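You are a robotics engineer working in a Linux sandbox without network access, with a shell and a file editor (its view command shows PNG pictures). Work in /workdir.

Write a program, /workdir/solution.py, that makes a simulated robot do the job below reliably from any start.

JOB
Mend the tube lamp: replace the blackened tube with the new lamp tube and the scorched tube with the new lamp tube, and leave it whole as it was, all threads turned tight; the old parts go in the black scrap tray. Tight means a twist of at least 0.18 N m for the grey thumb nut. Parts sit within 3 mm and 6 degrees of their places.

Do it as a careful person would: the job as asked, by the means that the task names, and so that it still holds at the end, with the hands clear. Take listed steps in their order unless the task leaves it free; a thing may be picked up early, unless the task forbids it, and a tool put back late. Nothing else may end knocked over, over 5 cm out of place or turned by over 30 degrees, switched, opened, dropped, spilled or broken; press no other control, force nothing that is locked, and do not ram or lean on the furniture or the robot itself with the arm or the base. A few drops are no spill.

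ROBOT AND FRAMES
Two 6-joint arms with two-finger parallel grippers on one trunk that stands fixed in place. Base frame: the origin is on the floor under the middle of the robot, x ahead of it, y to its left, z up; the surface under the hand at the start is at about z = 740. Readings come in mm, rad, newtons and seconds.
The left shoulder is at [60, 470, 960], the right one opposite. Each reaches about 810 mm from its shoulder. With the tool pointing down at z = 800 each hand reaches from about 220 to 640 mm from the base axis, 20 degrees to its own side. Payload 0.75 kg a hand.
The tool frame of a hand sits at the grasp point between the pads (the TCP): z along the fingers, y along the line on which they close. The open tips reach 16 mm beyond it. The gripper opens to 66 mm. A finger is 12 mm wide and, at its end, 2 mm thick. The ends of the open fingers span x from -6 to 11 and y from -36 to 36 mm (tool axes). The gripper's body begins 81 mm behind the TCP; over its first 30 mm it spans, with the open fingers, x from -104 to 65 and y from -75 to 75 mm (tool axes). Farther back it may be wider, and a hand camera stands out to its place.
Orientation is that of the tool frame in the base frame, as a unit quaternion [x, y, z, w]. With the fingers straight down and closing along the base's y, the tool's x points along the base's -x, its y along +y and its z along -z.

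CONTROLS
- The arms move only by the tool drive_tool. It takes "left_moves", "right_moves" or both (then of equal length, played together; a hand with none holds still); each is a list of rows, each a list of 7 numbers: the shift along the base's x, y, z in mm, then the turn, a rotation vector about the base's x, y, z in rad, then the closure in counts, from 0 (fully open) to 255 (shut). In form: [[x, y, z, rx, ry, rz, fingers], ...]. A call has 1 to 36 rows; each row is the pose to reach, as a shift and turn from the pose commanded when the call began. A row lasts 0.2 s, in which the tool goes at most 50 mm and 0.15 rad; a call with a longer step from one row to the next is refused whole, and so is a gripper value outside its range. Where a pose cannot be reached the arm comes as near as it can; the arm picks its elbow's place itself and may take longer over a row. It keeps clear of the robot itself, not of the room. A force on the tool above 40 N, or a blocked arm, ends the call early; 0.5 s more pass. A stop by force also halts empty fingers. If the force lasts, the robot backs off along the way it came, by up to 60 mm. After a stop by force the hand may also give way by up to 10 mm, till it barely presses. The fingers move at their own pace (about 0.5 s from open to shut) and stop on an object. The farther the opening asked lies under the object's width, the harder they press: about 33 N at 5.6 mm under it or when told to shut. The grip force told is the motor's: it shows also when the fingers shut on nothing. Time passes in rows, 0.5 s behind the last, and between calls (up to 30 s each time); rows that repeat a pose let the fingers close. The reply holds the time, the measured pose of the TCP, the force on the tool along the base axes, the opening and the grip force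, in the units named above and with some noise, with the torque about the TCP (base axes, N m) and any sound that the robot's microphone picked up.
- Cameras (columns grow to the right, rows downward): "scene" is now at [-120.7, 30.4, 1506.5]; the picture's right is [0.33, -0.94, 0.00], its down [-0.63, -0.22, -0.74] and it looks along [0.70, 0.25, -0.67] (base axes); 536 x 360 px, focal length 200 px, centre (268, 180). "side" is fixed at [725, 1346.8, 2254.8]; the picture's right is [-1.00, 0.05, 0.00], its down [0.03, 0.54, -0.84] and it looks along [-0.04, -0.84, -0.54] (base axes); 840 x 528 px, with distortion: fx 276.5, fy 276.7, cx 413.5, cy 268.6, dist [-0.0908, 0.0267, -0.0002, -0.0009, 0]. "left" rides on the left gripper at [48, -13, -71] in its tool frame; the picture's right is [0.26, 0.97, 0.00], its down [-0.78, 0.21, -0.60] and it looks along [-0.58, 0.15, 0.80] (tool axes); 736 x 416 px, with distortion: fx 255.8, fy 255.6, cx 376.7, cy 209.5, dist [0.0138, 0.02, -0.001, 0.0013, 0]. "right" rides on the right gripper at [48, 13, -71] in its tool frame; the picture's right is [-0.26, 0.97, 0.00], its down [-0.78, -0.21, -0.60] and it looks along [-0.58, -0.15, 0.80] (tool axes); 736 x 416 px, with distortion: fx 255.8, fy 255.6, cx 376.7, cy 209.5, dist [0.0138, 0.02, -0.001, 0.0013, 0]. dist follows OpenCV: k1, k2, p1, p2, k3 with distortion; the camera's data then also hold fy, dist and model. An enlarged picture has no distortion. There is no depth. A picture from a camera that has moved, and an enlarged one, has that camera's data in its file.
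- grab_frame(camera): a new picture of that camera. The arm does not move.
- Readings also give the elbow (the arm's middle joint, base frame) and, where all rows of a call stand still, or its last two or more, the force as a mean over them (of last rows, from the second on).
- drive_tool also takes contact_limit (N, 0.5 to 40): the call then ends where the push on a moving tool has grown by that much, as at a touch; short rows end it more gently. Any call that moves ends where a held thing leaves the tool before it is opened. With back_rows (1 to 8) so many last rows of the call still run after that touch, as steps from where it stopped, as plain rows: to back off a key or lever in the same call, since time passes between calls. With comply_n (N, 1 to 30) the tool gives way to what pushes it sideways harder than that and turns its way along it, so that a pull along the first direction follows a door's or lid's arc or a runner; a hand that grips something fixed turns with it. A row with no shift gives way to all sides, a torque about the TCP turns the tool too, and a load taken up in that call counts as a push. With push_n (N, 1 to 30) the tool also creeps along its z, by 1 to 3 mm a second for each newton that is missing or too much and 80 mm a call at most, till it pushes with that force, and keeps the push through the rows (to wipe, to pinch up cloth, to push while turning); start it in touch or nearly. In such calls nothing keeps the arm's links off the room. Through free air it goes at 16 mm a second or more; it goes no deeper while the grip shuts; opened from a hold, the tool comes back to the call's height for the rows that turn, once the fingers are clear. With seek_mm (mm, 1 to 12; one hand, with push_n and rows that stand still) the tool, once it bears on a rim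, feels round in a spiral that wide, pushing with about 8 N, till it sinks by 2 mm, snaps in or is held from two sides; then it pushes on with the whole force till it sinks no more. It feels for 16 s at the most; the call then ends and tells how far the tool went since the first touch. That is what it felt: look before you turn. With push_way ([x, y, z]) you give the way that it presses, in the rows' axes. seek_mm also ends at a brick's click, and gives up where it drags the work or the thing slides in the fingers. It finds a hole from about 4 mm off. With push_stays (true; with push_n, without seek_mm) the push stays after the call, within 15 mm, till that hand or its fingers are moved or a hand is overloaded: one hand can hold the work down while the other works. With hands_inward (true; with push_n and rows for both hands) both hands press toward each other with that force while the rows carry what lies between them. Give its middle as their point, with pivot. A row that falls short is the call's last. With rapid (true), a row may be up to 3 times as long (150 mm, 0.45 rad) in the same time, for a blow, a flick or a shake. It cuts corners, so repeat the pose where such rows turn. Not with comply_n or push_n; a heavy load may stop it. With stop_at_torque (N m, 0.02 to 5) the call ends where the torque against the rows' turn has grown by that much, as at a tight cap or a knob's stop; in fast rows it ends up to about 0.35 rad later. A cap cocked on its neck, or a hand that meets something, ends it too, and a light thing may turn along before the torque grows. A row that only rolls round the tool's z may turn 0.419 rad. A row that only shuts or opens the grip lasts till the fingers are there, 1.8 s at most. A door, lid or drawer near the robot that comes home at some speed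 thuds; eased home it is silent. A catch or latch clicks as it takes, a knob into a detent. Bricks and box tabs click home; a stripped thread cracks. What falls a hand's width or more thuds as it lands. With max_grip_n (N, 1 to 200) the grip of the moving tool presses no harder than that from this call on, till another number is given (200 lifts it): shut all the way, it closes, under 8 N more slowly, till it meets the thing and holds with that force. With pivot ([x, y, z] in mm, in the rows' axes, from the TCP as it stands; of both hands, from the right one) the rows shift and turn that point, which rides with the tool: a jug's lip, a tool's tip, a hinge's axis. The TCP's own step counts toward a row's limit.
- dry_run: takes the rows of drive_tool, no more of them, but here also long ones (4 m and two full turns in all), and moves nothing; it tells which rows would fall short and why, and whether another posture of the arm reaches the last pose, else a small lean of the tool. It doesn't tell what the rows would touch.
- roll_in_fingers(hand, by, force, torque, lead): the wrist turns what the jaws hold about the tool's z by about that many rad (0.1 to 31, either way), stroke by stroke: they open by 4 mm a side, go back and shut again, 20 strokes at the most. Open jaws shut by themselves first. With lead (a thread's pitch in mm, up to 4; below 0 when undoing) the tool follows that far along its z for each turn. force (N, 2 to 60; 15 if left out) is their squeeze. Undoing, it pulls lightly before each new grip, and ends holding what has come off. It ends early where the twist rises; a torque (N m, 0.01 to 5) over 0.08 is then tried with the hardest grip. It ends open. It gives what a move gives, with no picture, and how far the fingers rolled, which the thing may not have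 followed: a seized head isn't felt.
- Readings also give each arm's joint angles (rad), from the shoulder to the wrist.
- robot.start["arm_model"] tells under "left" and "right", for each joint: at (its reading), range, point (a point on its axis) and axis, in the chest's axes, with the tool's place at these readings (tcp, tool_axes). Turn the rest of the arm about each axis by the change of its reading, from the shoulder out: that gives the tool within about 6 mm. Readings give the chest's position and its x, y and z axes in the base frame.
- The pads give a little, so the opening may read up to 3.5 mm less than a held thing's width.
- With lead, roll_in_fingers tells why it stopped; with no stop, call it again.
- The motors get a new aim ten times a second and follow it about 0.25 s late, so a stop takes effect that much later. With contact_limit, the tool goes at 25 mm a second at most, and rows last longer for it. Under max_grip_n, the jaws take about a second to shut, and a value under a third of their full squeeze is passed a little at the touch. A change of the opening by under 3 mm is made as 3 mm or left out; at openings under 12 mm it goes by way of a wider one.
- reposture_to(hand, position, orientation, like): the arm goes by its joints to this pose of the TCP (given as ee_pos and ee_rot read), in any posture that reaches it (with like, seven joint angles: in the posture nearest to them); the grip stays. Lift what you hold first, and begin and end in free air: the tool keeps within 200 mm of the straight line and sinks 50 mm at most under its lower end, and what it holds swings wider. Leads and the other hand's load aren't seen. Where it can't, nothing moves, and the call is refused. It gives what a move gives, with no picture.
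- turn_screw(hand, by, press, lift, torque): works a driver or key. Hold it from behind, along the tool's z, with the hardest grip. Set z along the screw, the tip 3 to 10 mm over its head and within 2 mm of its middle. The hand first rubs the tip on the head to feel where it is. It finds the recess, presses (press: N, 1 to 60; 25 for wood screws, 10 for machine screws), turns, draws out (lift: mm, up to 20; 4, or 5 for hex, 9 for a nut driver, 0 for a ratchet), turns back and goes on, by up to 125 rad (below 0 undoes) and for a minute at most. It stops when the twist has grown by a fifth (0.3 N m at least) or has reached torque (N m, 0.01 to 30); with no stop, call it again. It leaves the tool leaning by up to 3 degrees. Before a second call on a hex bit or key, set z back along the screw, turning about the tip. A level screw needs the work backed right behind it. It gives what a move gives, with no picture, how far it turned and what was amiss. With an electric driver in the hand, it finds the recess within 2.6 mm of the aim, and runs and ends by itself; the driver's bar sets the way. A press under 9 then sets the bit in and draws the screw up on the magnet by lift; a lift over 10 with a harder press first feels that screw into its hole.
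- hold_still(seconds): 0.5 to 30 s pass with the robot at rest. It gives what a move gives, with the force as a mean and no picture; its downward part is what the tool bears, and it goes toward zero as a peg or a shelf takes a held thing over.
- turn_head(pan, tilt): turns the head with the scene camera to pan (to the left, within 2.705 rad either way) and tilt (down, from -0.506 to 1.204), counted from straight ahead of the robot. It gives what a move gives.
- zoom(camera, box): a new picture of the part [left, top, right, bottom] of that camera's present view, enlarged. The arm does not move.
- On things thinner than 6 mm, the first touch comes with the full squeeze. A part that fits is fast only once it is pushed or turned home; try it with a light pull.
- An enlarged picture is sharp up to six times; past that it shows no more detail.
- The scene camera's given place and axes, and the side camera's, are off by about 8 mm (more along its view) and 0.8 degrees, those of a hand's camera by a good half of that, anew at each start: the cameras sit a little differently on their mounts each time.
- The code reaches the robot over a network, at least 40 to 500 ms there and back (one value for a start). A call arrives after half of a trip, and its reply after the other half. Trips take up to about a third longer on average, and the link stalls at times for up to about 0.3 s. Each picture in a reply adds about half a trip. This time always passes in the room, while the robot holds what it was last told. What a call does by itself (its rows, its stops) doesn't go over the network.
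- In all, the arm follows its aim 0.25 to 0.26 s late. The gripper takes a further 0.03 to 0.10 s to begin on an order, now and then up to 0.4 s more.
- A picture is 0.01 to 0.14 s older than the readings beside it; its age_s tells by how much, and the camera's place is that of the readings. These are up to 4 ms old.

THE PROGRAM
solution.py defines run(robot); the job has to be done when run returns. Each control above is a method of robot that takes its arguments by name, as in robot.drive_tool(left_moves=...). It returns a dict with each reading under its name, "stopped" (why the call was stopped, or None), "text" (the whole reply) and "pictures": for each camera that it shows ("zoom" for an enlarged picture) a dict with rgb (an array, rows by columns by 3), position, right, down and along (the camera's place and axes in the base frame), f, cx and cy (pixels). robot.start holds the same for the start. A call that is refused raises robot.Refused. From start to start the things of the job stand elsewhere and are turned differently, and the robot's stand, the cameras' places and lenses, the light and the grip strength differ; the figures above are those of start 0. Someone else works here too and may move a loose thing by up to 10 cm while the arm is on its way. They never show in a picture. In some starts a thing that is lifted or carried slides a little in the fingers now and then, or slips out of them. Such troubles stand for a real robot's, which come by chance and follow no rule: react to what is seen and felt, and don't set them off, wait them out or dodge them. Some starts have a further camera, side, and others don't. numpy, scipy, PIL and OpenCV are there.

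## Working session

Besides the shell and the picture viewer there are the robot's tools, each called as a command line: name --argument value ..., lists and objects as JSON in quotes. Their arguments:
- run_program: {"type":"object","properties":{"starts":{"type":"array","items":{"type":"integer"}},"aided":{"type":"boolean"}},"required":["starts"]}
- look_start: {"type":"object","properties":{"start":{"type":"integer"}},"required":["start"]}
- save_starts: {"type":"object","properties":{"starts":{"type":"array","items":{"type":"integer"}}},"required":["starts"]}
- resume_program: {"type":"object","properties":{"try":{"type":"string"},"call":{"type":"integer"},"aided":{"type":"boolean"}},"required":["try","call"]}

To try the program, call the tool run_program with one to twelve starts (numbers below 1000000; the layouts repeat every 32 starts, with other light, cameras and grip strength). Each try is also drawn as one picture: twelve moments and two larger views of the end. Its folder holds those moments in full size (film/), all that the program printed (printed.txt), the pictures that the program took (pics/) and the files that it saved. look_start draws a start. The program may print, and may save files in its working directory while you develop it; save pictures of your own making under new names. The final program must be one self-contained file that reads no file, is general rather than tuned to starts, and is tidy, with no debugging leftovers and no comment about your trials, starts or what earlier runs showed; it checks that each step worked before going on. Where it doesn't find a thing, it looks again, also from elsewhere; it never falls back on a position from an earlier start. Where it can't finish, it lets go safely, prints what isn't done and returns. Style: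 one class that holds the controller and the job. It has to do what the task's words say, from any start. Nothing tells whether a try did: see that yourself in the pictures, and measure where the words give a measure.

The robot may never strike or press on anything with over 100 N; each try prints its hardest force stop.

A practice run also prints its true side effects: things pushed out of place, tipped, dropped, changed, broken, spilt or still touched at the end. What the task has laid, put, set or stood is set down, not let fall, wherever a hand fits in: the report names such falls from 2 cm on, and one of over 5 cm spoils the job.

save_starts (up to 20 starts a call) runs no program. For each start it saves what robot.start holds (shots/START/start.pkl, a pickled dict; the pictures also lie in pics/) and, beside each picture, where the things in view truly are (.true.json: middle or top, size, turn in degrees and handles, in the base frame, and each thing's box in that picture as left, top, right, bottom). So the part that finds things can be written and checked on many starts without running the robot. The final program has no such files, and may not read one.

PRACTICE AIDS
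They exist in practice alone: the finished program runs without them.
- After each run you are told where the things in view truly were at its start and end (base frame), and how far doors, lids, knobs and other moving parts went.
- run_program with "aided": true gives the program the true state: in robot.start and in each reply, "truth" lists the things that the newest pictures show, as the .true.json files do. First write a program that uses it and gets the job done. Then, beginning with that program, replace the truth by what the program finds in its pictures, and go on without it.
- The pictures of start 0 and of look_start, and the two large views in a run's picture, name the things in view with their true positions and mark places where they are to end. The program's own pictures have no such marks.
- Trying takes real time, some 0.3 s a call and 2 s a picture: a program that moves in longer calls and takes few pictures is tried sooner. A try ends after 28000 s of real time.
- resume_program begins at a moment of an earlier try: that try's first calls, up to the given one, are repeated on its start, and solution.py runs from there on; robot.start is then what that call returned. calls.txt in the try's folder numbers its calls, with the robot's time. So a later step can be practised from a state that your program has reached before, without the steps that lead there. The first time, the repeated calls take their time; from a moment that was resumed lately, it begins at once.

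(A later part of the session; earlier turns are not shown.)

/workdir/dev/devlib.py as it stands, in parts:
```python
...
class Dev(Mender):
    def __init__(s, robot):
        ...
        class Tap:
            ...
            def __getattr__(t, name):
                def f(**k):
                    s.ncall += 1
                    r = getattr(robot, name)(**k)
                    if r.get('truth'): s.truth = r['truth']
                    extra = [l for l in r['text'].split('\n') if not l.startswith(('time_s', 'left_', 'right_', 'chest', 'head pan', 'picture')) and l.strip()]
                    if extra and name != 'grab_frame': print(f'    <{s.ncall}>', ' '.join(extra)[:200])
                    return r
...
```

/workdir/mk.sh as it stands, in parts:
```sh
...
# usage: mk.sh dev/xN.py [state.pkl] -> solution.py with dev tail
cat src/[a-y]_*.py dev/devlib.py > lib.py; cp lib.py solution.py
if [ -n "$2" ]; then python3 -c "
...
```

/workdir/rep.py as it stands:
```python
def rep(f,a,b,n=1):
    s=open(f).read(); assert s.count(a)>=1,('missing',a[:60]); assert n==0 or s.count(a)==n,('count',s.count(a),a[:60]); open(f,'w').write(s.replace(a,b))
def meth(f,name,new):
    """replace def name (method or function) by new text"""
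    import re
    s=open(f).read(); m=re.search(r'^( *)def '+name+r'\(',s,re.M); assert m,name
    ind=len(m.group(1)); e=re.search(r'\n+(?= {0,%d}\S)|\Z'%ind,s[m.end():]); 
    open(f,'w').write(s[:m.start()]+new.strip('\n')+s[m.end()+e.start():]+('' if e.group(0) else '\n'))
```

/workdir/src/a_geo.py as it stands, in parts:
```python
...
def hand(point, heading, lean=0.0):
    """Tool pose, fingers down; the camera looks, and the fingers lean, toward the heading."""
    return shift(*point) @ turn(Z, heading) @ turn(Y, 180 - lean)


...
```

```bash
cd /workdir && cat runs/028_start6/out.txt | cut -c1-200
```

```text
    <17> left joints allow a turn about the tool's z of: [2.618, -3.316]
left camera [ 42.4  -5.9 -66. ] 0.9910037301703479
    <30> right joints allow a turn about the tool's z of: [3.316, -2.618]
right camera [ 49.3  15.8 -68.5] 0.9969535445408982
    <45> left joints allow a turn about the tool's z of: [2.618, -3.316]
    <60> right joints allow a turn about the tool's z of: [3.316, -2.618]
    <61> right joints allow a turn about the tool's z of: [3.316, -2.618]
[-0.5  0.1 -0.2  1.6 -1.6 -1. ] [-0.1  1.  -1.1 -1.4 -0.2 -2. ] [383.8  54.2] -91.78847876837834 20
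CHECKPOINT map_table 61 101.3
plan None [380. 310.] 35.0 11.65093351426896
CHECKPOINT arrange_bench 61 101.3
    <62> left joints allow a turn about the tool's z of: [2.967, -2.967]
    <63> left joints allow a turn about the tool's z of: [2.967, -2.967]
  [64] l fix lamp share 0.76 sup 143 sc 79 moved [-1.2 -0.8  0.1] [ 0.  -0.1  0. ]
    <65> left joints allow a turn about the tool's z of: [2.967, -2.967]
  [66] l fix lamp share 0.94 sup 159 sc 109 moved [ 0.2  0.2 -0.1] [ 0.2 -0.  -0.1]
    <67> left joints allow a turn about the tool's z of: [2.967, -2.967]
[67] l closed in t=120 p=[-0.   0.8 -0.4] F=[ 0.8 -1.   3.1] Tz=0.0 w=43.9 f=0.1
    <68> left joints allow a turn about the tool's z of: [0.0, -5.934]
  [69] l fix lamp share 0.90 sup 44 sc 30 moved [ 1.4  1.6 -0.1] [-0.2 -0.1  0.2]
    <70> left joints allow a turn about the tool's z of: [0.0, -5.934]
    <71> left joints allow a turn about the tool's z of: [5.934, 0.0]
[71] l undone 0.93 t=130 p=[-3.3  0.5 20.1] F=[ 5.1 -4.  -2.9] Tz=-0.03 w=24.5 f=21.1
    <72> left joints allow a turn about the tool's z of: [0.0, -5.934]
  [73] l fix lamp share 0.88 sup 42 sc 28 moved [0.2 0.1 0.1] [-0.   0.  -0.1]
    <74> left joints allow a turn about the tool's z of: [0.0, -5.934]
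    <75> left joints allow a turn about the tool's z of: [5.934, 0.0]
[75] l undone 1.86 t=142 p=[-3.6  0.8 20. ] F=[ 5.2 -3.8 -1.9] Tz=0.01 w=24.5 f=22.4
    <76> left joints allow a turn about the tool's z of: [0.0, -5.934]
  [77] l fix lamp share 0.85 sup 41 sc 28 moved [-0.2  0.  -0.1] [ 0.  -0.   0.1]
    <78> left joints allow a turn about the tool's z of: [5.934, 0.0]
[78] l undone 2.78 t=154 p=[-3.9 -1.3 21.3] F=[ 3.6 -4.4 -2.5] Tz=-0.06 w=24.5 f=22.1
    <79> left joints allow a turn about the tool's z of: [0.0, -5.934]
  [80] l fix lamp share 0.86 sup 42 sc 27 moved [ 0.7 -1.1  0.4] [-0.  -0.   0.4]
    <81> left joints allow a turn about the tool's z of: [0.0, -5.934]
    <82> left joints allow a turn about the tool's z of: [5.934, 0.0]
[82] l undone 3.71 t=166 p=[-5.   1.  21.7] F=[ 2.  -1.2 -2.5] Tz=-0.03 w=24.7 f=22.2
    <83> left joints allow a turn about the tool's z of: [0.0, -5.934]
  [84] l fix lamp share 0.88 sup 44 sc 30 moved [-0.  -0.  -0.2] [ 0. -0.  0.]
    <85> left joints allow a turn about the tool's z of: [0.0, -5.934]
    <86> left joints allow a turn about the tool's z of: [0.0, -5.934]
    <87> left joints allow a turn about the tool's z of: [0.0, -5.934]
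    <88> left joints allow a turn about the tool's z of: [0.0, -5.934]
    <89> left joints allow a turn about the tool's z of: [5.934, 0.0]
[89] l undone 4.64 t=183 p=[-4.2  1.1 24.1] F=[ 3.4 -3.2  0.8] Tz=0.0 w=24.7 f=22.1
    <90> left joints allow a turn about the tool's z of: [5.934, 0.0]
[91] l pulled: gap 1.1 short 5.7 share 0.88 28 1.6 t=184 p=[-4.5 -1.6 26. ] F=[  1.   -2.4 -13.5] Tz=0.03 w=24.7 f=21.6
    <92> left joints allow a turn about the tool's z of: [0.0, -5.934]
  [93] l fix lamp share 0.87 sup 41 sc 27 moved [ 0.3 -0.5 -0.1] [0.  0.1 0.4]
    <94> left joints allow a turn about the tool's z of: [0.0, -5.934]
    <95> left joints allow a turn about the tool's z of: [5.934, 0.0]
[95] l undone 5.57 t=198 p=[-3.6  0.1 24.3] F=[ 1.8 -1.5 -0.5] Tz=-0.06 w=24.7 f=22.8
    <96> left joints allow a turn about the tool's z of: [5.934, 0.0]
[97] l pulled: gap 0.2 short 6.6 share 0.91 29 1.6 t=199 p=[-4.1 -2.5 26. ] F=[  0.4  -2.1 -12.8] Tz=0.03 w=24.7 f=22.2
    <98> left joints allow a turn about the tool's z of: [0.0, -5.934]
  [99] l fix lamp share 0.86 sup 38 sc 24 moved [ 0.9 -1.3  0.1] [ 0.  -0.1  0.4]
    <100> left joints allow a turn about the tool's z of: [0.0, -5.934]
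    <101> left joints allow a turn about the tool's z of: [5.934, 0.0]
[101] l undone 6.49 t=212 p=[-4.   0.2 24.6] F=[ 3.7 -3.7 -2.8] Tz=-0.07 w=24.7 f=22.6
    <102> left joints allow a turn about the tool's z of: [5.934, 0.0]
[103] l pulled: gap 7.6 short 0.4 share 0.86 30 1.6 t=214 p=[-3.3  0.6 33.1] F=[-0.4  0.7 -5.1] Tz=0.02 w=24.7 f=22.6
    <104> left joints allow a turn about the tool's z of: [5.934, 0.0]
    <105> left joints allow a turn about the tool's z of: [2.967, -2.967]
    <106> left joints allow a turn about the tool's z of: [2.967, -2.967]
  [107] l held nut share 0.97 sup 31 sc 21 moved [-0.   0.1 -1.2] [-0.1  0.2 -0. ]
    <108> left joints allow a turn about the tool's z of: [2.967, -2.967]
    <109> left joints allow a turn about the tool's z of: [2.967, -2.967]
[109] l down 4 t=229 p=[ 0.  -1.2  1.8] F=[-1.8  0.3  7. ] Tz=0.01 w=24.7 f=22.8
    <110> left joints allow a turn about the tool's z of: [2.967, -2.967]
    <111> left joints allow a turn about the tool's z of: [2.967, -2.967]
    <112> left joints allow a turn about the tool's z of: [2.618, -3.316]
    <113> right joints allow a turn about the tool's z of: [2.967, -2.967]
    <114> right joints allow a turn about the tool's z of: [2.967, -2.967]
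  [115] r fix lamp share 0.96 sup 205 sc 143 moved [-0.5 -2.2 -0.2] [-0.1  0.2  0.4]
    <116> right joints allow a turn about the tool's z of: [2.967, -2.967]
  [117] r fix lamp share 0.96 sup 193 sc 135 moved [-1.1  0.5  0.8] [ 0.   0.1 -0. ]
    <118> right joints allow a turn about the tool's z of: [2.967, -2.967]
[118] r closed in t=249 p=[ 0.3 -0.6  0.5] F=[1.5 0.7 3. ] Tz=-0.01 w=43.9 f=0.1
    <119> right joints allow a turn about the tool's z of: [0.175, -5.934]
  [120] r fix lamp share 0.89 sup 39 sc 24 moved [-2.3 -0.4 -0.9] [0.2 0.1 0.4]
    <121> right joints allow a turn about the tool's z of: [0.175, -5.934]
    <122> right joints allow a turn about the tool's z of: [5.934, -0.175]
[122] r undone 0.92 t=259 p=[-2.7 -0.3 20.3] F=[ 7.   7.7 -0.4] Tz=-0.02 w=24.5 f=20.8
    <123> right joints allow a turn about the tool's z of: [0.175, -5.934]
  [124] r fix lamp share 0.89 sup 41 sc 27 moved [0.2 0.9 0.2] [ 0. -0. -0.]
    <125> right joints allow a turn about the tool's z of: [5.934, -0.175]
[125] r undone 1.84 t=271 p=[-2.9  0.4 20.9] F=[5.8 7.1 0.6] Tz=-0.02 w=24.5 f=22.8
    <126> right joints allow a turn about the tool's z of: [0.175, -5.934]
  [127] r fix lamp share 0.89 sup 40 sc 26 moved [-0.2  0.4  0. ] [-0.   0.  -0.3]
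    <128> right joints allow a turn about the tool's z of: [0.175, -5.934]
    <129> right joints allow a turn about the tool's z of: [5.934, -0.175]
[129] r undone 2.77 t=283 p=[-3.5  0.2 22.4] F=[ 5.   7.6 -1.2] Tz=0.0 w=24.5 f=22.4
    <130> right joints allow a turn about the tool's z of: [0.175, -5.934]
  [131] r fix lamp share 0.89 sup 42 sc 27 moved [-0.2 -0.   0.1] [-0.  0. -0.]
    <132> right joints allow a turn about the tool's z of: [0.175, -5.934]
    <133> right joints allow a turn about the tool's z of: [5.934, -0.175]
[133] r undone 3.69 t=296 p=[-2.8 -0.2 21.9] F=[ 6.7  8.7 -2.3] Tz=0.03 w=24.5 f=22.1
    <134> right joints allow a turn about the tool's z of: [0.175, -5.934]
  [135] r fix lamp share 0.91 sup 43 sc 29 moved [ 0.2 -0.4 -0.1] [0.  0.  0.1]
    <136> right joints allow a turn about the tool's z of: [0.175, -5.934]
    <137> right joints allow a turn about the tool's z of: [5.934, -0.175]
[137] r undone 4.61 t=309 p=[-4.9 -0.  23. ] F=[3.6 4.6 0.6] Tz=-0.02 w=24.5 f=21.9
    <138> right joints allow a turn about the tool's z of: [5.934, -0.175]
[139] r pulled: gap 0.2 short 5.3 share 0.90 37 1.5 t=310 p=[-4.6  0.6 26.3] F=[ -0.3  -0.8 -11.3] Tz=-0.07 w=24.5 f=22.3
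    <140> right joints allow a turn about the tool's z of: [0.175, -5.934]
  [141] r fix lamp share 0.91 sup 43 sc 27 moved [ 0.5 -0.5  0.3] [-0.   0.   0.3]
    <142> right joints allow a turn about the tool's z of: [5.934, -0.175]
[142] r undone 5.53 t=322 p=[-3.1 -0.6 23.7] F=[ 7.5  9.3 -0.4] Tz=-0.01 w=24.5 f=22.7
    <143> right joints allow a turn about the tool's z of: [5.934, -0.175]
[144] r pulled: gap -0.2 short 7.1 share 0.90 37 1.4 t=324 p=[-5.   0.4 25.4] F=[  2.    3.7 -12.3] Tz=-0.01 w=24.5 f=21.7
    <145> right joints allow a turn about the tool's z of: [0.175, -5.934]
  [146] r fix lamp share 0.83 sup 40 sc 25 moved [2.6 0.9 0.4] [ 0.  -0.   0.7]
    <147> right joints allow a turn about the tool's z of: [0.175, -5.934]
    <148> right joints allow a turn about the tool's z of: [0.175, -5.934]
    <149> right joints allow a turn about the tool's z of: [0.175, -5.934]
    <150> right joints allow a turn about the tool's z of: [5.934, -0.175]
[150] r undone 6.46 t=339 p=[-2.9 -0.5 25.8] F=[5.7 6.6 1. ] Tz=0.03 w=24.5 f=21.7
    <151> right joints allow a turn about the tool's z of: [5.934, -0.175]
[152] r pulled: gap 9.5 short -0.5 share 0.86 42 1.3 t=341 p=[-3.2  0.7 34. ] F=[ 1.1  0.2 -3.8] Tz=-0.02 w=24.5 f=22.0
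    <153> right joints allow a turn about the tool's z of: [5.934, -0.175]
    <154> right joints allow a turn about the tool's z of: [2.967, -2.967]
    <155> right joints allow a turn about the tool's z of: [2.967, -2.967]
  [156] r held nut share 1.00 sup 32 sc 22 moved [ 0.4  0.2 -0.2] [ 0.1  5.6 -0. ]
    <157> right joints allow a turn about the tool's z of: [2.967, -2.967]
    <158> right joints allow a turn about the tool's z of: [2.967, -3.142]
[158] r down 4 t=355 p=[-0.2  0.9  0.6] F=[ 0.  -1.4 11.1] Tz=-0.01 w=24.5 f=21.8
    <159> right joints allow a turn about the tool's z of: [2.967, -3.142]
    <160> right joints allow a turn about the tool's z of: [2.967, -2.967]
    <161> right joints allow a turn about the tool's z of: [3.316, -2.618]
CHECKPOINT nuts 161 364.2
    <162> left joints allow a turn about the tool's z of: [2.443, -3.665]
    <163> left joints allow a turn about the tool's z of: [2.443, -3.665]
  [164] l fix lamp share 0.89 sup 141 sc 95 moved [ 2.1  0.4 -1. ] [ 0.1 -0.4 -0.6]
    <165> left joints allow a turn about the tool's z of: [2.269, -3.665]
  [166] l fix lamp share 0.91 sup 124 sc 79 moved [ 0.6 -0.5 -0. ] [0.1 0.2 0.1]
    <167> left joints allow a turn about the tool's z of: [2.443, -3.665]
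[167] l closed in t=375 p=[-0.5  0.2  0.8] F=[ 1.2 -1.2  2.6] Tz=0.0 w=40.8 f=0.0
    <168> left joints allow a turn about the tool's z of: [2.443, -3.665]
[168] l grasped hood t=377 p=[  3.4   0.  134. ] F=[ 2.  -1.5  3.5] Tz=0.01 w=17.3 f=33.2
    <169> left joints allow a turn about the tool's z of: [2.443, -3.665]
  [170] l held hood share 0.93 sup 68 sc 50 moved [-0.9 -0.   0.1] [ 0.1 -0.3 -0. ]
    <171> left joints allow a turn about the tool's z of: [0.349, -5.585]
  [172] l held hood share 0.99 sup 71 sc 50 moved [0. 0. 0.] [0.1 0.  0. ]
    <173> left joints allow a turn about the tool's z of: [0.349, -5.585]
    <174> left joints allow a turn about the tool's z of: [0.349, -5.585]
[174] l down 4 t=394 p=[ 2.2 -0.4 -0.7] F=[-1.8  1.7 17. ] Tz=-0.01 w=17.3 f=32.6
    <175> left joints allow a turn about the tool's z of: [0.349, -5.585]
    <176> left joints allow a turn about the tool's z of: [0.349, -5.585]
    <177> left joints allow a turn about the tool's z of: [2.443, -3.491]
    <178> left joints allow a turn about the tool's z of: [2.618, -3.316]
    <179> left joints allow a turn about the tool's z of: [2.443, -3.665]
    <180> left joints allow a turn about the tool's z of: [2.443, -3.665]
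  [181] l fix lamp share 0.77 sup 151 sc 94 moved [-0.3 -0.   0.3] [-0.3 -0.   0.1]
    <182> left joints allow a turn about the tool's z of: [2.443, -3.665]
  [183] l fix lamp share 0.77 sup 125 sc 74 moved [-0.2 -0.2 -0.3] [ 0.2 -0.2  0. ]
    <184> left joints allow a turn about the tool's z of: [2.443, -3.665]
    <185> left joints allow a turn about the tool's z of: [2.443, -3.665]
    <186> left joints allow a turn about the tool's z of: [2.443, -3.665]
[186] l closed in t=422 p=[-0.9  1.  -0.1] F=[ 0.5 -2.2 -4.3] Tz=0.03 w=29.3 f=0.0
    <187> left joints allow a turn about the tool's z of: [2.443, -3.665]
[187] l grasped reflector t=424 p=[  4.9   0.8 105.4] F=[ 5.8 -7.1 -0.5] Tz=0.04 w=7.2 f=33.1
    <188> left joints allow a turn about the tool's z of: [2.443, -3.665]
  [189] l held reflector share 0.83 sup 49 sc 28 moved [ 1.3  0.9 -1.4] [0.4 0.2 0.3]
    <190> left joints allow a turn about the tool's z of: [0.349, -5.585]
  [191] l held reflector share 0.93 sup 55 sc 39 moved [-0.1  0.2 -0. ] [ 0.1 -0.   0. ]
    <192> left joints allow a turn about the tool's z of: [0.349, -5.585]
    <193> left joints allow a turn about the tool's z of: [0.349, -5.585]
[193] l down 4 t=441 p=[ 1.5  3.  -0.1] F=[ 0.5 -2.8  8.6] Tz=0.04 w=7.7 f=32.9
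    <194> left joints allow a turn about the tool's z of: [0.349, -5.585]
    <195> left joints allow a turn about the tool's z of: [0.349, -5.585]
    <196> left joints allow a turn about the tool's z of: [2.443, -3.491]
    <197> left joints allow a turn about the tool's z of: [2.618, -3.316]
CHECKPOINT open_up 197 454.4
    <198> left joints allow a turn about the tool's z of: [4.014, -1.92]
    <199> left joints allow a turn about the tool's z of: [4.014, -1.92]
  [200] l fix lamp share 0.89 sup 284 sc 196 moved [ 1.2 -1.5 -0.2] [-0.3  0.2 -0.1]
    <202> left joints allow a turn about the tool's z of: [4.014, -1.92]
  [203] l fix lamp share 0.90 sup 374 sc 259 moved [0.1 0.2 0. ] [ 0.1 -0.  -0.1]
shades [ 59.9  61.9  60.  204.  221.  228.7  99.   78.   59.  225.  245.  252. ]
    <205> right joints allow a turn about the tool's z of: [2.967, -2.967]
    <206> right joints allow a turn about the tool's z of: [2.967, -2.967]
  [207] r fix lamp share 0.83 sup 346 sc 221 moved [-1.2  1.  -0.4] [-0.  -0.2  0.4]
    <208> right joints allow a turn about the tool's z of: [2.967, -2.967]
    <209> right joints allow a turn about the tool's z of: [2.967, -2.967]
    <210> right joints allow a turn about the tool's z of: [2.967, -2.967]
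    <211> right joints allow a turn about the tool's z of: [2.967, -2.967]
    <212> right joints allow a turn about the tool's z of: [2.967, -2.967]
[212] r holding t=482 p=[-0.5  1.4 18.1] F=[ 0.4 -2.2 22.6] Tz=0.03 w=0.0 f=24.6
    <213> left joints allow a turn about the tool's z of: [4.189, -1.745]
    <214> left joints allow a turn about the tool's z of: [4.189, -1.745]
  [215] l fix lamp share 0.94 sup 202 sc 144 moved [ 1.6 -1.   0.1] [-0.1  0.2 -0.2]
    <216> left joints allow a turn about the tool's z of: [4.189, -1.745]
  [217] l fix lamp share 0.97 sup 154 sc 102 moved [-0.5 -0.1  0.2] [-0.1  0.1 -0.2]
    <218> left joints allow a turn about the tool's z of: [4.189, -1.745]
    <219> left joints allow a turn about the tool's z of: [4.189, -1.745]
    <220> left joints allow a turn about the tool's z of: [4.189, -1.745]
[220] l closed in t=495 p=[ 0.2 -2.1 -1.5] F=[-1.2 -1.2  4. ] Tz=-0.03 w=43.7 f=0.0
    <221> left joints allow a turn about the tool's z of: [4.189, -1.745]
[221] l grasped blackened tube t=497 p=[  0.2 -13.5  12. ] F=[-2.4  0.5  5.3] Tz=0.04 w=30.7 f=32.8
    <222> left joints allow a turn about the tool's z of: [4.189, -1.745] heard: pop
  [223] l held blackened tube share 0.94 sup 49 sc 32 moved [ 0.1  0.1 -0.1] [-0.9 -0.3  0.1]
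  [224] l fix lamp share 0.96 sup 68 sc 47 moved [ 0.5  0.  -0.3] [0.2 0.1 0.1]
[224] l pulled [ -0.7 -18.   -0.7] t=500 p=[-75.7  53.5  77.7] F=[ 6.1 -7.6 -3.8] Tz=0.08 w=30.7 f=33.3
    <225> left joints allow a turn about the tool's z of: [4.363, -1.745]
    <226> left joints allow a turn about the tool's z of: [4.189, -1.745]
    <227> right joints allow a turn about the tool's z of: [2.967, -2.967]
    <228> right joints allow a turn about the tool's z of: [2.967, -2.967]
    <229> right joints allow a turn about the tool's z of: [1.047, -4.887]
    <230> right joints allow a turn about the tool's z of: [1.047, -4.887]
    <231> right joints allow a turn about the tool's z of: [1.047, -4.887]
    <232> left joints allow a turn about the tool's z of: [4.887, -1.047]
  [233] l held blackened tube share 0.87 sup 45 sc 28 moved [-0.  -0.1 -0.2] [-0.3 -0.1  0.1]
    <234> right joints allow a turn about the tool's z of: [1.047, -4.887]
  [235] r offered share 0.97 sup 111 sc 79 moved [-0.5 -3.2 -1.2] [ 2.9 -0.4 -0.6]
    <236> right joints allow a turn about the tool's z of: [1.222, -4.887]
  [237] r offered share 0.92 sup 110 sc 77 moved [ 0.  -0.1  0.9] [-0.2  0.7  0.1]
    <238> right joints allow a turn about the tool's z of: [1.222, -4.887]
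    <239> right joints allow a turn about the tool's z of: [1.222, -4.887]
[239] r at glass t=537 p=[-0.3  0.   0.3] F=[-3.1 -2.3 -0.3] Tz=-0.07 w=56.2 f=0.2
    <240> right joints allow a turn about the tool's z of: [1.222, -4.887]
    <241> left joints allow a turn about the tool's z of: [4.887, -1.222]
    <242> left joints allow a turn about the tool's z of: [4.887, -1.047]
    <243> left joints allow a turn about the tool's z of: [2.618, -3.316]
  [244] r held blackened tube share 0.87 sup 79 sc 52 moved [0.  1.2 1.2] [-1.2  0.1 -0.2]
    <245> right joints allow a turn about the tool's z of: [1.745, -4.363]
  [246] r fix scrap tray share 1.00 sup 20 sc 15 moved [ 0.6 -5.1 -0.8] [-0.1 -0.   0.2]
    <247> right joints allow a turn about the tool's z of: [1.571, -4.363]
  [248] r fix scrap tray share 1.00 sup 43 sc 33 moved [-1.3 -0.  -0.1] [ 0.   0.1 -0.1]
    <249> right joints allow a turn about the tool's z of: [1.571, -4.538]
  [250] r held blackened tube share 0.80 sup 71 sc 42 moved [ 0.1 -0.  -0.6] [0.7 1.1 0.3]
    <251> right joints allow a turn about the tool's z of: [1.396, -4.538]
    <252> right joints allow a turn about the tool's z of: [1.396, -4.538]
[252] r down 4 t=566 p=[0.1 1.3 2.1] F=[ 0.9 -0.3  5.4] Tz=-0.11 w=25.9 f=12.8
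    <253> right joints allow a turn about the tool's z of: [1.396, -4.538]
    <254> right joints allow a turn about the tool's z of: [1.571, -4.538]
    <255> right joints allow a turn about the tool's z of: [3.316, -2.618]
    <256> left joints allow a turn about the tool's z of: [2.094, -3.84]
    <257> left joints allow a turn about the tool's z of: [2.094, -3.84]
  [258] l fix new tube share 0.90 sup 64 sc 42 moved [-0.6 -2.6 -0.7] [-0.2 -0.   0. ]
    <259> left joints allow a turn about the tool's z of: [2.094, -4.014]
  [260] l fix new tube share 0.82 sup 54 sc 32 moved [ 0.2 -0.8  0.7] [-0.2 -0.   0.1]
    <261> left joints allow a turn about the tool's z of: [1.92, -4.014]
[261] l closed in t=586 p=[-0.7  0.  -0.6] F=[1.2 1.9 2.8] Tz=-0.13 w=43.7 f=0.1
    <262> left joints allow a turn about the tool's z of: [1.92, -4.014]
[262] l grasped new tube t=587 p=[  0.5 -12.6  12. ] F=[-2.5 -0.6  5.4] Tz=0.1 w=30.7 f=32.9
    <263> left joints allow a turn about the tool's z of: [2.269, -3.84]
  [264] l held new tube share 0.85 sup 44 sc 28 moved [ 0.5  0.4 -0.1] [-0.8 -0.1  0.4]
    <265> left joints allow a turn about the tool's z of: [2.443, -3.665]
    <266> right joints allow a turn about the tool's z of: [2.967, -2.967]
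    <267> right joints allow a turn about the tool's z of: [2.967, -2.967]
  [268] r fix lamp share 0.86 sup 290 sc 189 moved [-1.7  0.9  0.1] [ 0.1 -0.4 -0.1]
    <269> right joints allow a turn about the tool's z of: [2.967, -2.967]
    <270> right joints allow a turn about the tool's z of: [2.967, -3.142]
    <271> right joints allow a turn about the tool's z of: [2.967, -3.142]
    <272> right joints allow a turn about the tool's z of: [2.967, -3.142]
    <273> right joints allow a turn about the tool's z of: [2.967, -3.142]
[273] r holding t=608 p=[-1.2  0.3 17.7] F=[-0.8 -0.6 25.8] Tz=0.03 w=0.0 f=24.5
    <274> left joints allow a turn about the tool's z of: [4.189, -1.745]
  [275] l fix lamp share 1.00 sup 63 sc 45 moved [ 1.  -0.7 -0.6] [-0.2  0.5  0.1]
    <276> left joints allow a turn about the tool's z of: [4.189, -1.745]
  [277] l held new tube share 0.85 sup 44 sc 31 moved [-0.1 -0.4  0.2] [-0.1 -0.1  0. ]
  [278] l fix lamp share 0.82 sup 105 sc 66 moved [ 0.6 -0.4  0.4] [ 0.  -0.3  0.1]
    <279> left joints allow a turn about the tool's z of: [4.189, -1.745]
    <280> left joints allow a turn about the tool's z of: [4.363, -1.745]
  [281] l held new tube share 0.87 sup 45 sc 32 moved [ 0.   0.1 -0.1] [ 0.  -0.1 -0. ]
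  [282] l fix lamp share 0.98 sup 60 sc 41 moved [0.1 0.1 0.4] [0.1 0.1 0.2]
    <283> left joints allow a turn about the tool's z of: [4.363, -1.745]
    <284> left joints allow a turn about the tool's z of: [4.363, -1.745]
    <285> left joints allow a turn about the tool's z of: [4.363, -1.745]
    <286> left joints allow a turn about the tool's z of: [4.363, -1.745]
    <287> left joints allow a turn about the tool's z of: [4.189, -1.745]
  [288] l held new tube share 0.90 sup 47 sc 32 moved [-0.  -0.   0.1] [ 0.2 -0.2  0. ]
  [289] l fix lamp share 0.82 sup 51 sc 30 moved [ 0.3  0.3 -0.4] [-0.   0.   0.2]
[289] l entered [ 0.6 -8.6 -0.3] t=630 p=[-74.4  63.5  77.5] F=[-4.5  5.2  1.9] Tz=0.04 w=30.7 f=32.9
    <290> left joints allow a turn about the tool's z of: [4.189, -1.745]
[290] l push 6 t=633 p=[  0.4 -26.4  23.8] F=[-11.9   6.    0.9] Tz=-0.11 w=30.7 f=32.6
      at [ 0.2 -0.7  0.1] 
    <291> left joints allow a turn about the tool's z of: [4.189, -1.745] heard: snap
[291] l push 10 t=634 p=[  0.6 -25.2  24. ] F=[-13.9   4.2   2.6] Tz=-0.01 w=30.7 f=32.8
      at [0.4 0.6 0.3] 
    <292> left joints allow a turn about the tool's z of: [4.189, -1.745]
  [293] l held new tube share 0.80 sup 42 sc 25 moved [-0.  -0.4  0.3] [ 0.4 -0.1 -0. ]
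  [294] l fix lamp share 0.96 sup 66 sc 44 moved [-0.3  0.1  0. ] [-0.   0.  -0.4]
      seen at [-0.2 -0.4  0.6]
    <295> left joints allow a turn about the tool's z of: [4.189, -1.745]
    <296> left joints allow a turn about the tool's z of: [4.189, -1.92]
    <297> right joints allow a turn about the tool's z of: [2.967, -3.142]
    <298> right joints allow a turn about the tool's z of: [2.967, -2.967]
    <299> right joints allow a turn about the tool's z of: [2.967, -2.967]
    <300> right joints allow a turn about the tool's z of: [2.967, -2.967]
  [301] r fix lamp share 0.76 sup 296 sc 180 moved [-2.8 -1.1  2.3] [ 0.2 -0.2  0.2]
    <302> right joints allow a turn about the tool's z of: [2.967, -2.967]
    <303> right joints allow a turn about the tool's z of: [2.967, -2.967]
    <304> right joints allow a turn about the tool's z of: [2.967, -3.142]
    <305> right joints allow a turn about the tool's z of: [2.967, -3.142]
[305] r holding t=657 p=[-2.4  2.1 17. ] F=[-0.9 -2.2 24.6] Tz=0.03 w=0.0 f=26.0
    <306> left joints allow a turn about the tool's z of: [4.189, -1.745]
    <307> left joints allow a turn about the tool's z of: [4.189, -1.745]
  [308] l fix lamp share 0.96 sup 221 sc 156 moved [ 2.1  1.2 -2.1] [-0.3  0.1 -0.5]
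    <309> left joints allow a turn about the tool's z of: [4.189, -1.745] stops so far: 1, the hardest at 40 N stopped in row 8 (left hand): the force on the tool passed its limit at 40 N (the reading
STOP stopped in row 8 (left hand): the force on the tool passed its limit at 40 N (the readings are from after the stop) (hand on the other arm); the commanded pose is now the measured one
  [310] l fix lamp share 0.96 sup 163 sc 112 moved [-1.1  0.4 -2. ] [-0.1  0.1  0.1]
    <311> left joints allow a turn about the tool's z of: [4.189, -1.745] stops so far: 1, the hardest at 40 N
    <312> left joints allow a turn about the tool's z of: [4.189, -1.745] stops so far: 1, the hardest at 40 N
    <313> left joints allow a turn about the tool's z of: [4.189, -1.745] stops so far: 1, the hardest at 40 N
[313] l closed in t=673 p=[  1.1  -3.5 -16.1] F=[-5.4  8.   0.5] Tz=-0.07 w=43.7 f=0.0
Trying again: the fingers don't get round the lamp
Traceback (most recent call last):
  File "solution.py", line 1717, in develop
    step(m) if callable(step) else (getattr(m, step)(), m.checkpoint(step))
                                    ~~~~~~~~~~~~~~~~^^
  File "solution.py", line 1646, in change_tubes
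    self.attempt(self.discard_tube, old, socket, lane)
    ~~~~~~~~~~~~^^^^^^^^^^^^^^^^^^^^^^^^^^^^^^^^^^^^^^
  File "solution.py", line 1616, in attempt
    return step(*arguments)
  File "solution.py", line 1549, in discard_tube
    self.pull_tube(tube, socket)
    ~~~~~~~~~~~~~~^^^^^^^^^^^^^^
  File "solution.py", line 1506, in pull_tube
    self.close_in(arm, lamp, SOCKETS[socket] @ BASE_GRIP, 44)
    ~~~~~~~~~~~~~^^^^^^^^^^^^^^^^^^^^^^^^^^^^^^^^^^^^^^^^^^^^
  File "solution.py", line 1084, in close_in
    raise InterruptedError(f"the fingers don't get round the {thing.name}")
InterruptedError: the fingers don't get round the lamp
```

```bash
cd /workdir
python3 - <<'E'
from rep import *
rep('dev/devlib.py',"""extra = [l for l in r['text'].split('\\n') if not l.startswith(('time_s', 'left_', 'right_', 'chest', 'head pan', 'picture')) and l.strip()]""","""extra = [l for l in r['text'].split('\\n') if not l.startswith(('time_s', 'left_', 'right_', 'chest', 'head pan', 'picture', 'stops so far')) and 'joints allow' not in l and l.strip()]""")
E
f(){ grep -v "joints allow.*\]$" $1 | grep -v "joints allow.*40 N$" | cut -c1-230; }
for s in 7 18 28; do echo == $s; f runs/028_start$s/out.txt | grep -v "fix lamp share 0.[789]\|undone\|^  File\|^    [a-z~]" | tail -n 42; done
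```

```text
== 7
[205] l down 4 t=548 p=[0.7 3.  0.1] F=[-0.9 -1.5  8.1] Tz=0.03 w=7.8 f=32.8
CHECKPOINT open_up 209 562.7
shades [ 61.8  60.8  59.8 216.  222.2 229.  105.2  76.2  60.5 207.5 214.  220. ]
[221] r holding t=589 p=[-0.7  1.1 18.6] F=[-0.7 -2.  27. ] Tz=-0.02 w=0.0 f=25.6
[229] l closed in t=605 p=[ 0.  -2.  -1.4] F=[ 4.4 -7.4 -2.6] Tz=0.08 w=44.0 f=0.0
[230] l grasped blackened tube t=606 p=[ -0.2 -13.2  12.6] F=[ 2.  -3.8 -0.1] Tz=0.09 w=30.7 f=33.2
    <231> left joints allow a turn about the tool's z of: [4.363, -1.745] heard: pop
  [232] l held blackened tube share 0.93 sup 52 sc 35 moved [-0.2  0.7 -0. ] [-1.1 -0.5  0. ]
[233] l pulled [ -0.8 -17.3  -0.9] t=610 p=[-75.8  53.8  78. ] F=[ 3.7 -4.4 -0.7] Tz=0.02 w=30.7 f=32.5
  [242] l held blackened tube share 0.95 sup 53 sc 35 moved [-0.1 -0.3 -0.1] [ 0.1 -0.1  0.2]
  [244] r offered share 0.95 sup 109 sc 78 moved [ 1.2 -2.   1.1] [ 2.6  0.7 -0.4]
  [246] r offered share 0.94 sup 113 sc 80 moved [ 0.1  0.9 -0. ] [-0.4  0.8  0. ]
[249] r at glass t=654 p=[-0.2  0.8  0.3] F=[-5.1 -3.6 -1. ] Tz=-0.16 w=56.2 f=0.0
  [254] r held blackened tube share 0.95 sup 92 sc 60 moved [0.6 1.9 1.6] [-0.9  0.4  0.1]
  [256] r fix scrap tray share 1.00 sup 20 sc 16 moved [-0. -0.  0.] [-0.   0.  -0.3]
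  [258] r fix scrap tray share 1.00 sup 46 sc 31 moved [-0.6  0.  -0.9] [-0.7  0.   0.4]
  [260] r held blackened tube share 0.91 sup 86 sc 52 moved [ 0.1 -0.8 -0.4] [0.6 0.7 0.1]
[262] r down 4 t=688 p=[-1.4  0.2  1. ] F=[-5.3 -2.9  7.4] Tz=-0.02 w=25.9 f=12.6
  [268] l fix new tube share 0.94 sup 75 sc 53 moved [-2.1  0.1  0.4] [-0.2 -0.1 -0.2]
  [270] l fix new tube share 0.86 sup 59 sc 36 moved [-0.1 -0.7 -0.5] [-0.3  0.   0. ]
[271] l closed in t=710 p=[ 0.1  0.6 -0.2] F=[ 0.8 -0.2  2.6] Tz=-0.11 w=43.7 f=0.1
[272] l grasped new tube t=712 p=[ -0.5 -13.3  11.7] F=[ 0.  -0.3  2.6] Tz=0.03 w=30.7 f=33.6
  [274] l held new tube share 0.93 sup 52 sc 33 moved [-0.5  0.1  0.9] [-0.6 -0.1  1.1]
[282] r holding t=734 p=[-0.4  0.8 18.5] F=[-0.9 -2.4 24.2] Tz=0.02 w=0.0 f=25.9
  [286] l held new tube share 0.93 sup 52 sc 35 moved [-0.1 -0.3  0.1] [ 0. -0. -0.]
  [291] l held new tube share 0.95 sup 53 sc 36 moved [ 0.   0.3 -0.1] [ 0.1 -0.1 -0.1]
  [298] l held new tube share 0.92 sup 52 sc 32 moved [-0.  -0.5  0.5] [ 0.9 -0.3 -0. ]
[299] l entered [ 1.2 -7.5  0.6] t=762 p=[-73.8  64.5  76.7] F=[-3.1  6.1  2. ] Tz=-0.01 w=30.7 f=33.2
[300] l push 6 t=767 p=[  0.5 -26.6  21.2] F=[-13.6   7.5   5. ] Tz=-0.14 w=30.7 f=32.6
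      at [ 0.2 -0.9  0.8] 
[301] l push 10 t=768 p=[  0.4 -25.   21.2] F=[-12.2   1.    2.2] Tz=0.06 w=30.7 f=32.8
      at [0.1 0.7 0.8] 
  [303] l held new tube share 0.86 sup 49 sc 30 moved [-0.   0.2 -0.3] [-0.6 -0.1  0. ]
      seen at [-0.1 -1.3  0.2]
[316] r holding t=797 p=[-2.3  2.1 14.9] F=[ 0.4 -1.9 23. ] Tz=0.0 w=0.0 f=22.9
    <320> left joints allow a turn about the tool's z of: [4.189, -1.745] stops so far: 1, the hardest at 40 N stopped in row 7 (left hand): the force on the tool passed its limit at 40 N (the readings are from
STOP stopped in row 7 (left hand): the force on the tool passed its limit at 40 N (the readings are from after the stop) (hand on the other arm); the commanded pose is now the measured one
[324] l closed in t=821 p=[-50.2 -21.5 -95.2] F=[-0.1  0.4 22.7] Tz=-0.05 w=43.7 f=0.1
Trying again: the fingers don't get round the lamp
Traceback (most recent call last):
InterruptedError: the fingers don't get round the lamp
== 18
left camera [ 44.  -13.3 -65.3] 0.991246872786274
right camera [ 40.3  13.8 -67.8] 0.9956667539304342
[ 0.4  0.3 -0.2 -2.3  1.9  2.4] [-0.1  0.3 -0.1  0.1  1.2  0.5] [402.7 222.7] -105.89577602766317 19
CHECKPOINT map_table 62 101.8
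plan None [380. -40.] 28.9689998626709 3.4541350501845995
CHECKPOINT arrange_bench 62 101.8
[70] l closed in t=121 p=[-0.3  0.6  0.2] F=[ 2.9 -1.4 -2.7] Tz=0.05 w=44.0 f=0.0
[90] l pulled: gap 0.7 short 5.5 share 0.85 44 2.1 t=181 p=[-5.2 -2.3 26.1] F=[  3.5  -2.7 -11.7] Tz=0.08 w=24.7 f=21.9
[96] l pulled: gap 0.2 short 7.0 share 0.90 43 2.2 t=196 p=[-7.3 -2.3 25.6] F=[  2.2  -2.  -11.9] Tz=0.06 w=24.5 f=21.6
[101] l pulled: gap 7.8 short 0.3 share 0.80 43 2.2 t=209 p=[-3.2 -0.  33.2] F=[ 0.4  0.4 -4.7] Tz=0.0 w=24.7 f=22.4
  [105] l held nut share 0.94 sup 32 sc 21 moved [ 1.7  0.3 -1.6] [-0.3  0.4  0. ]
[107] l down 4 t=224 p=[ 1.7 -0.5  3.1] F=[-2.3 -0.5  5.6] Tz=0.03 w=24.7 f=22.1
[108] l down 9 t=226 p=[-1.4 -0.6  4.3] F=[-2.7 -0.7 11.2] Tz=-0.05 w=24.7 f=21.7
[117] l closed in t=244 p=[-0.4  0.3 -0.7] F=[ 0.  -0.5  2. ] Tz=0.05 w=43.5 f=0.0
[143] l pulled: gap 0.2 short 6.1 share 0.88 35 1.1 t=311 p=[-6.8  0.5 25.5] F=[ -0.7   2.7 -11.7] Tz=0.05 w=24.5 f=22.3
[149] l pulled: gap -0.4 short 7.1 share 0.85 39 1.2 t=326 p=[-6.5 -0.3 25.5] F=[ -0.3   0.  -11.5] Tz=0.1 w=24.5 f=21.5
[156] l pulled: gap 9.3 short -0.5 share 0.85 41 0.9 t=342 p=[-2.1 -0.4 34. ] F=[ 0.5 -1.6 -3.5] Tz=0.01 w=24.7 f=22.3
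  [160] l held nut share 1.00 sup 32 sc 21 moved [-0.3  0.1  0.5] [ 0.1  5.5 -0. ]
[162] l down 4 t=358 p=[-1.8 -1.2  1. ] F=[-0.5 -1.3  9.6] Tz=-0.04 w=24.7 f=22.2
CHECKPOINT nuts 165 365.8
[173] l closed in t=380 p=[-0.  -0.5 -0.5] F=[ 1.9  0.  -3.4] Tz=0.03 w=40.6 f=0.0
[174] l grasped hood t=381 p=[ -5.7   0.3 134.7] F=[ 2.2 -0.4 -0.5] Tz=0.03 w=17.3 f=32.8
  [176] l held hood share 0.94 sup 66 sc 43 moved [0.1 0.6 0.4] [ 0. -0. -0.]
  [179] l held hood share 0.97 sup 76 sc 55 moved [ 1.6 -0.4 -0.1] [-1.2 -4.8  0.5]
[181] l down 4 t=406 p=[0.6 1.6 1.1] F=[-5.1  9.3  3.1] Tz=0.04 w=17.5 f=33.4
[193] l closed in t=436 p=[-1.   0.9  0.9] F=[ 4.3 -1.  -3.6] Tz=-0.01 w=29.6 f=0.1
[194] l grasped reflector t=437 p=[ -6.3  -1.  102.8] F=[ 3.5 -1.8 -0.1] Tz=-0.07 w=7.1 f=33.2
  [196] l held reflector share 0.98 sup 52 sc 36 moved [ 0.1 -1.  -0.6] [ 0.2 -0.6 -0.2]
  [199] l held reflector share 0.98 sup 52 sc 38 moved [ 0.  -0.1  0.2] [0.2 0.  0.5]
[201] l down 4 t=462 p=[ 1.7  1.  -1.5] F=[-2.1  5.3  7.5] Tz=-0.04 w=7.5 f=32.7
CHECKPOINT open_up 205 476.9
shades [ 66.8  62.   57.  242.  241.  241.  120.   81.   59.7 236.1 236.  234.1]
[221] r holding t=508 p=[-10.7  -8.7  40.7] F=[-1.8  4.5 32.6] Tz=-0.16 w=0.0 f=25.6
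    <222> left joints allow a turn about the tool's z of: [3.316, -2.618] stops so far: 1, the hardest at 40 N stopped in row 8 (left hand): the force on the tool passed its limit at 40 N (the readings are from
STOP stopped in row 8 (left hand): the force on the tool passed its limit at 40 N (the readings are from after the stop) (hand on the other arm); the commanded pose is now the measured one
Trying again: the left arm met something on its way
Traceback (most recent call last):
InterruptedError: the left arm met something on its way
== 28
[70] l closed in t=143 p=[-2.6  0.4 -2. ] F=[ 4.  -4.9 -1.9] Tz=0.0 w=40.0 f=0.0
[71] l grasped hood t=145 p=[  6.   -0.2 137.2] F=[ 2.2 -0.7 -1.8] Tz=-0.04 w=17.5 f=33.2
[72] l dragged t=149 p=[-2.4 -8.7 -2.2] F=[ 10.1 -15.6  -0.7] Tz=-0.3 w=17.5 f=33.3
[73] l dragged t=150 p=[ 0.3 -8.1 -2.3] F=[  8.6 -14.9  -0.5] Tz=-0.55 w=17.5 f=32.9
[74] l dragged t=153 p=[ 2.3 -6.1 -2. ] F=[  8.8 -15.5   0. ] Tz=-0.64 w=17.5 f=32.8
[75] l dragged t=155 p=[ 1.8 -5.3 -2. ] F=[-3.9 -5.8  0.7] Tz=-0.71 w=17.8 f=32.7
[76] l dragged t=157 p=[-1.  -0.5 -2.6] F=[-5.2 -3.5  0.5] Tz=-0.47 w=17.8 f=33.0
plan None [370. -80.] 28.9689998626709 0.0
CHECKPOINT arrange_bench 80 167.5
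[88] l closed in t=184 p=[-1.5  0.4 -0.3] F=[-3.   2.3  0.5] Tz=-0.01 w=43.8 f=0.1
[109] l pulled: gap -0.9 short 4.9 share 0.91 58 0.9 t=251 p=[-3.9  2.2 26.7] F=[  3.9  -0.6 -14.1] Tz=-0.02 w=24.8 f=22.5
[115] l pulled: gap -0.8 short 6.3 share 0.94 61 0.9 t=267 p=[-4.7  2.6 26.2] F=[  4.8  -1.9 -14.9] Tz=0.0 w=25.0 f=22.6
[121] l pulled: gap 7.6 short 0.4 share 0.96 69 0.8 t=283 p=[-3.1  0.8 33.1] F=[-0.3 -0.4 -4.8] Tz=-0.02 w=25.0 f=23.2
  [125] l held nut share 0.90 sup 28 sc 17 moved [-0.3  0.   1. ] [ 0.1  5.5 -0. ]
[127] l down 4 t=300 p=[-2.7  0.3  0.3] F=[-1.8  0.7 18.2] Tz=0.03 w=25.0 f=22.8
[137] l closed in t=322 p=[ 0.3 -0.2  0.4] F=[ 15.2 -12.7  -0.9] Tz=0.02 w=44.0 f=0.1
[159] l pulled: gap 0.6 short 3.2 share 0.81 130 0.2 t=390 p=[-5.1 -0.2 28.4] F=[ -6.1   6.1 -11.1] Tz=0.01 w=24.8 f=22.2
[165] l pulled: gap 0.7 short 2.4 share 0.88 134 0.2 t=406 p=[-3.5  2.5 30.1] F=[ -0.2   0.5 -11.1] Tz=0.02 w=24.8 f=22.5
[171] l pulled: gap 8.7 short 0.3 share 0.83 136 0.2 t=423 p=[-3.1  0.2 33.2] F=[-11.5  10.6  -0.9] Tz=0.01 w=25.0 f=22.5
  [175] l held nut share 0.97 sup 31 sc 20 moved [-1.2 -0.  -2.4] [ 0.2  6.  -0. ]
[177] l down 4 t=441 p=[-1.2 -0.6 -0.3] F=[-0.7  0.1  7.2] Tz=-0.02 w=25.0 f=22.8
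CHECKPOINT nuts 180 449.6
[187] l closed in t=463 p=[-0.5  0.8 -0.3] F=[ 1.  -0.9  2.5] Tz=0.03 w=41.0 f=0.0
[188] l grasped hood t=465 p=[ -0.    0.5 137.7] F=[-0.4  0.1  4.9] Tz=0.09 w=17.5 f=32.5
  [190] l held hood share 0.91 sup 64 sc 44 moved [0.7 0.4 0.2] [ 0.1 -0.2  0.1]
  [192] l held hood share 0.96 sup 67 sc 46 moved [-0.2 -0.  -0. ] [ 0. -0.  0.]
[194] l down 4 t=480 p=[-0.8 -1.2  0.6] F=[-5.9 11.6  6.4] Tz=0.06 w=17.5 f=33.6
[205] l closed in t=508 p=[-0.2 -0.8 -0.3] F=[ 4.5 -4.5 -3.1] Tz=-0.01 w=29.5 f=0.0
[206] l grasped reflector t=510 p=[ -0.1  -0.7 107.8] F=[ 4.4 -4.4  0.8] Tz=-0.01 w=7.2 f=32.8
  [208] l held reflector share 0.73 sup 47 sc 27 moved [ 2.5 -1.  -1.2] [-0.   0.3  0.1]
  [210] l held reflector share 0.87 sup 57 sc 35 moved [-0.6 -0.2 -0.1] [ 0.1 -0.  -0.1]
[212] l down 4 t=525 p=[-2.7  0.2 -1.1] F=[-1.1  1.4  6.4] Tz=-0.05 w=7.2 f=32.8
CHECKPOINT open_up 215 536.6
shades [ 52.   49.   45.  219.  221.8 223.   98.8  64.   41.9 220.4 222.4 224.4]
  [225] r fix lamp share 1.00 sup 78 sc 52 moved [-0.5 -1.9  0.6] [-0.4 -0.2 -0.3]
[231] r holding t=577 p=[ 4.8 -3.  28.3] F=[ 1.6 -0.4 29.7] Tz=-0.02 w=0.0 f=25.7
    <232> left joints allow a turn about the tool's z of: [1.92, -1.222] stops so far: 1, the hardest at 40 N stopped in row 5 (left hand): the force on the tool passed its limit at 40 N (the readings are from 
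STOP stopped in row 5 (left hand): the force on the tool passed its limit at 40 N (the readings are from after the stop) (hand on the other arm); the commanded pose is now the measured one
Trying again: the left arm met something on its way
Traceback (most recent call last):
InterruptedError: the left arm met something on its way
```

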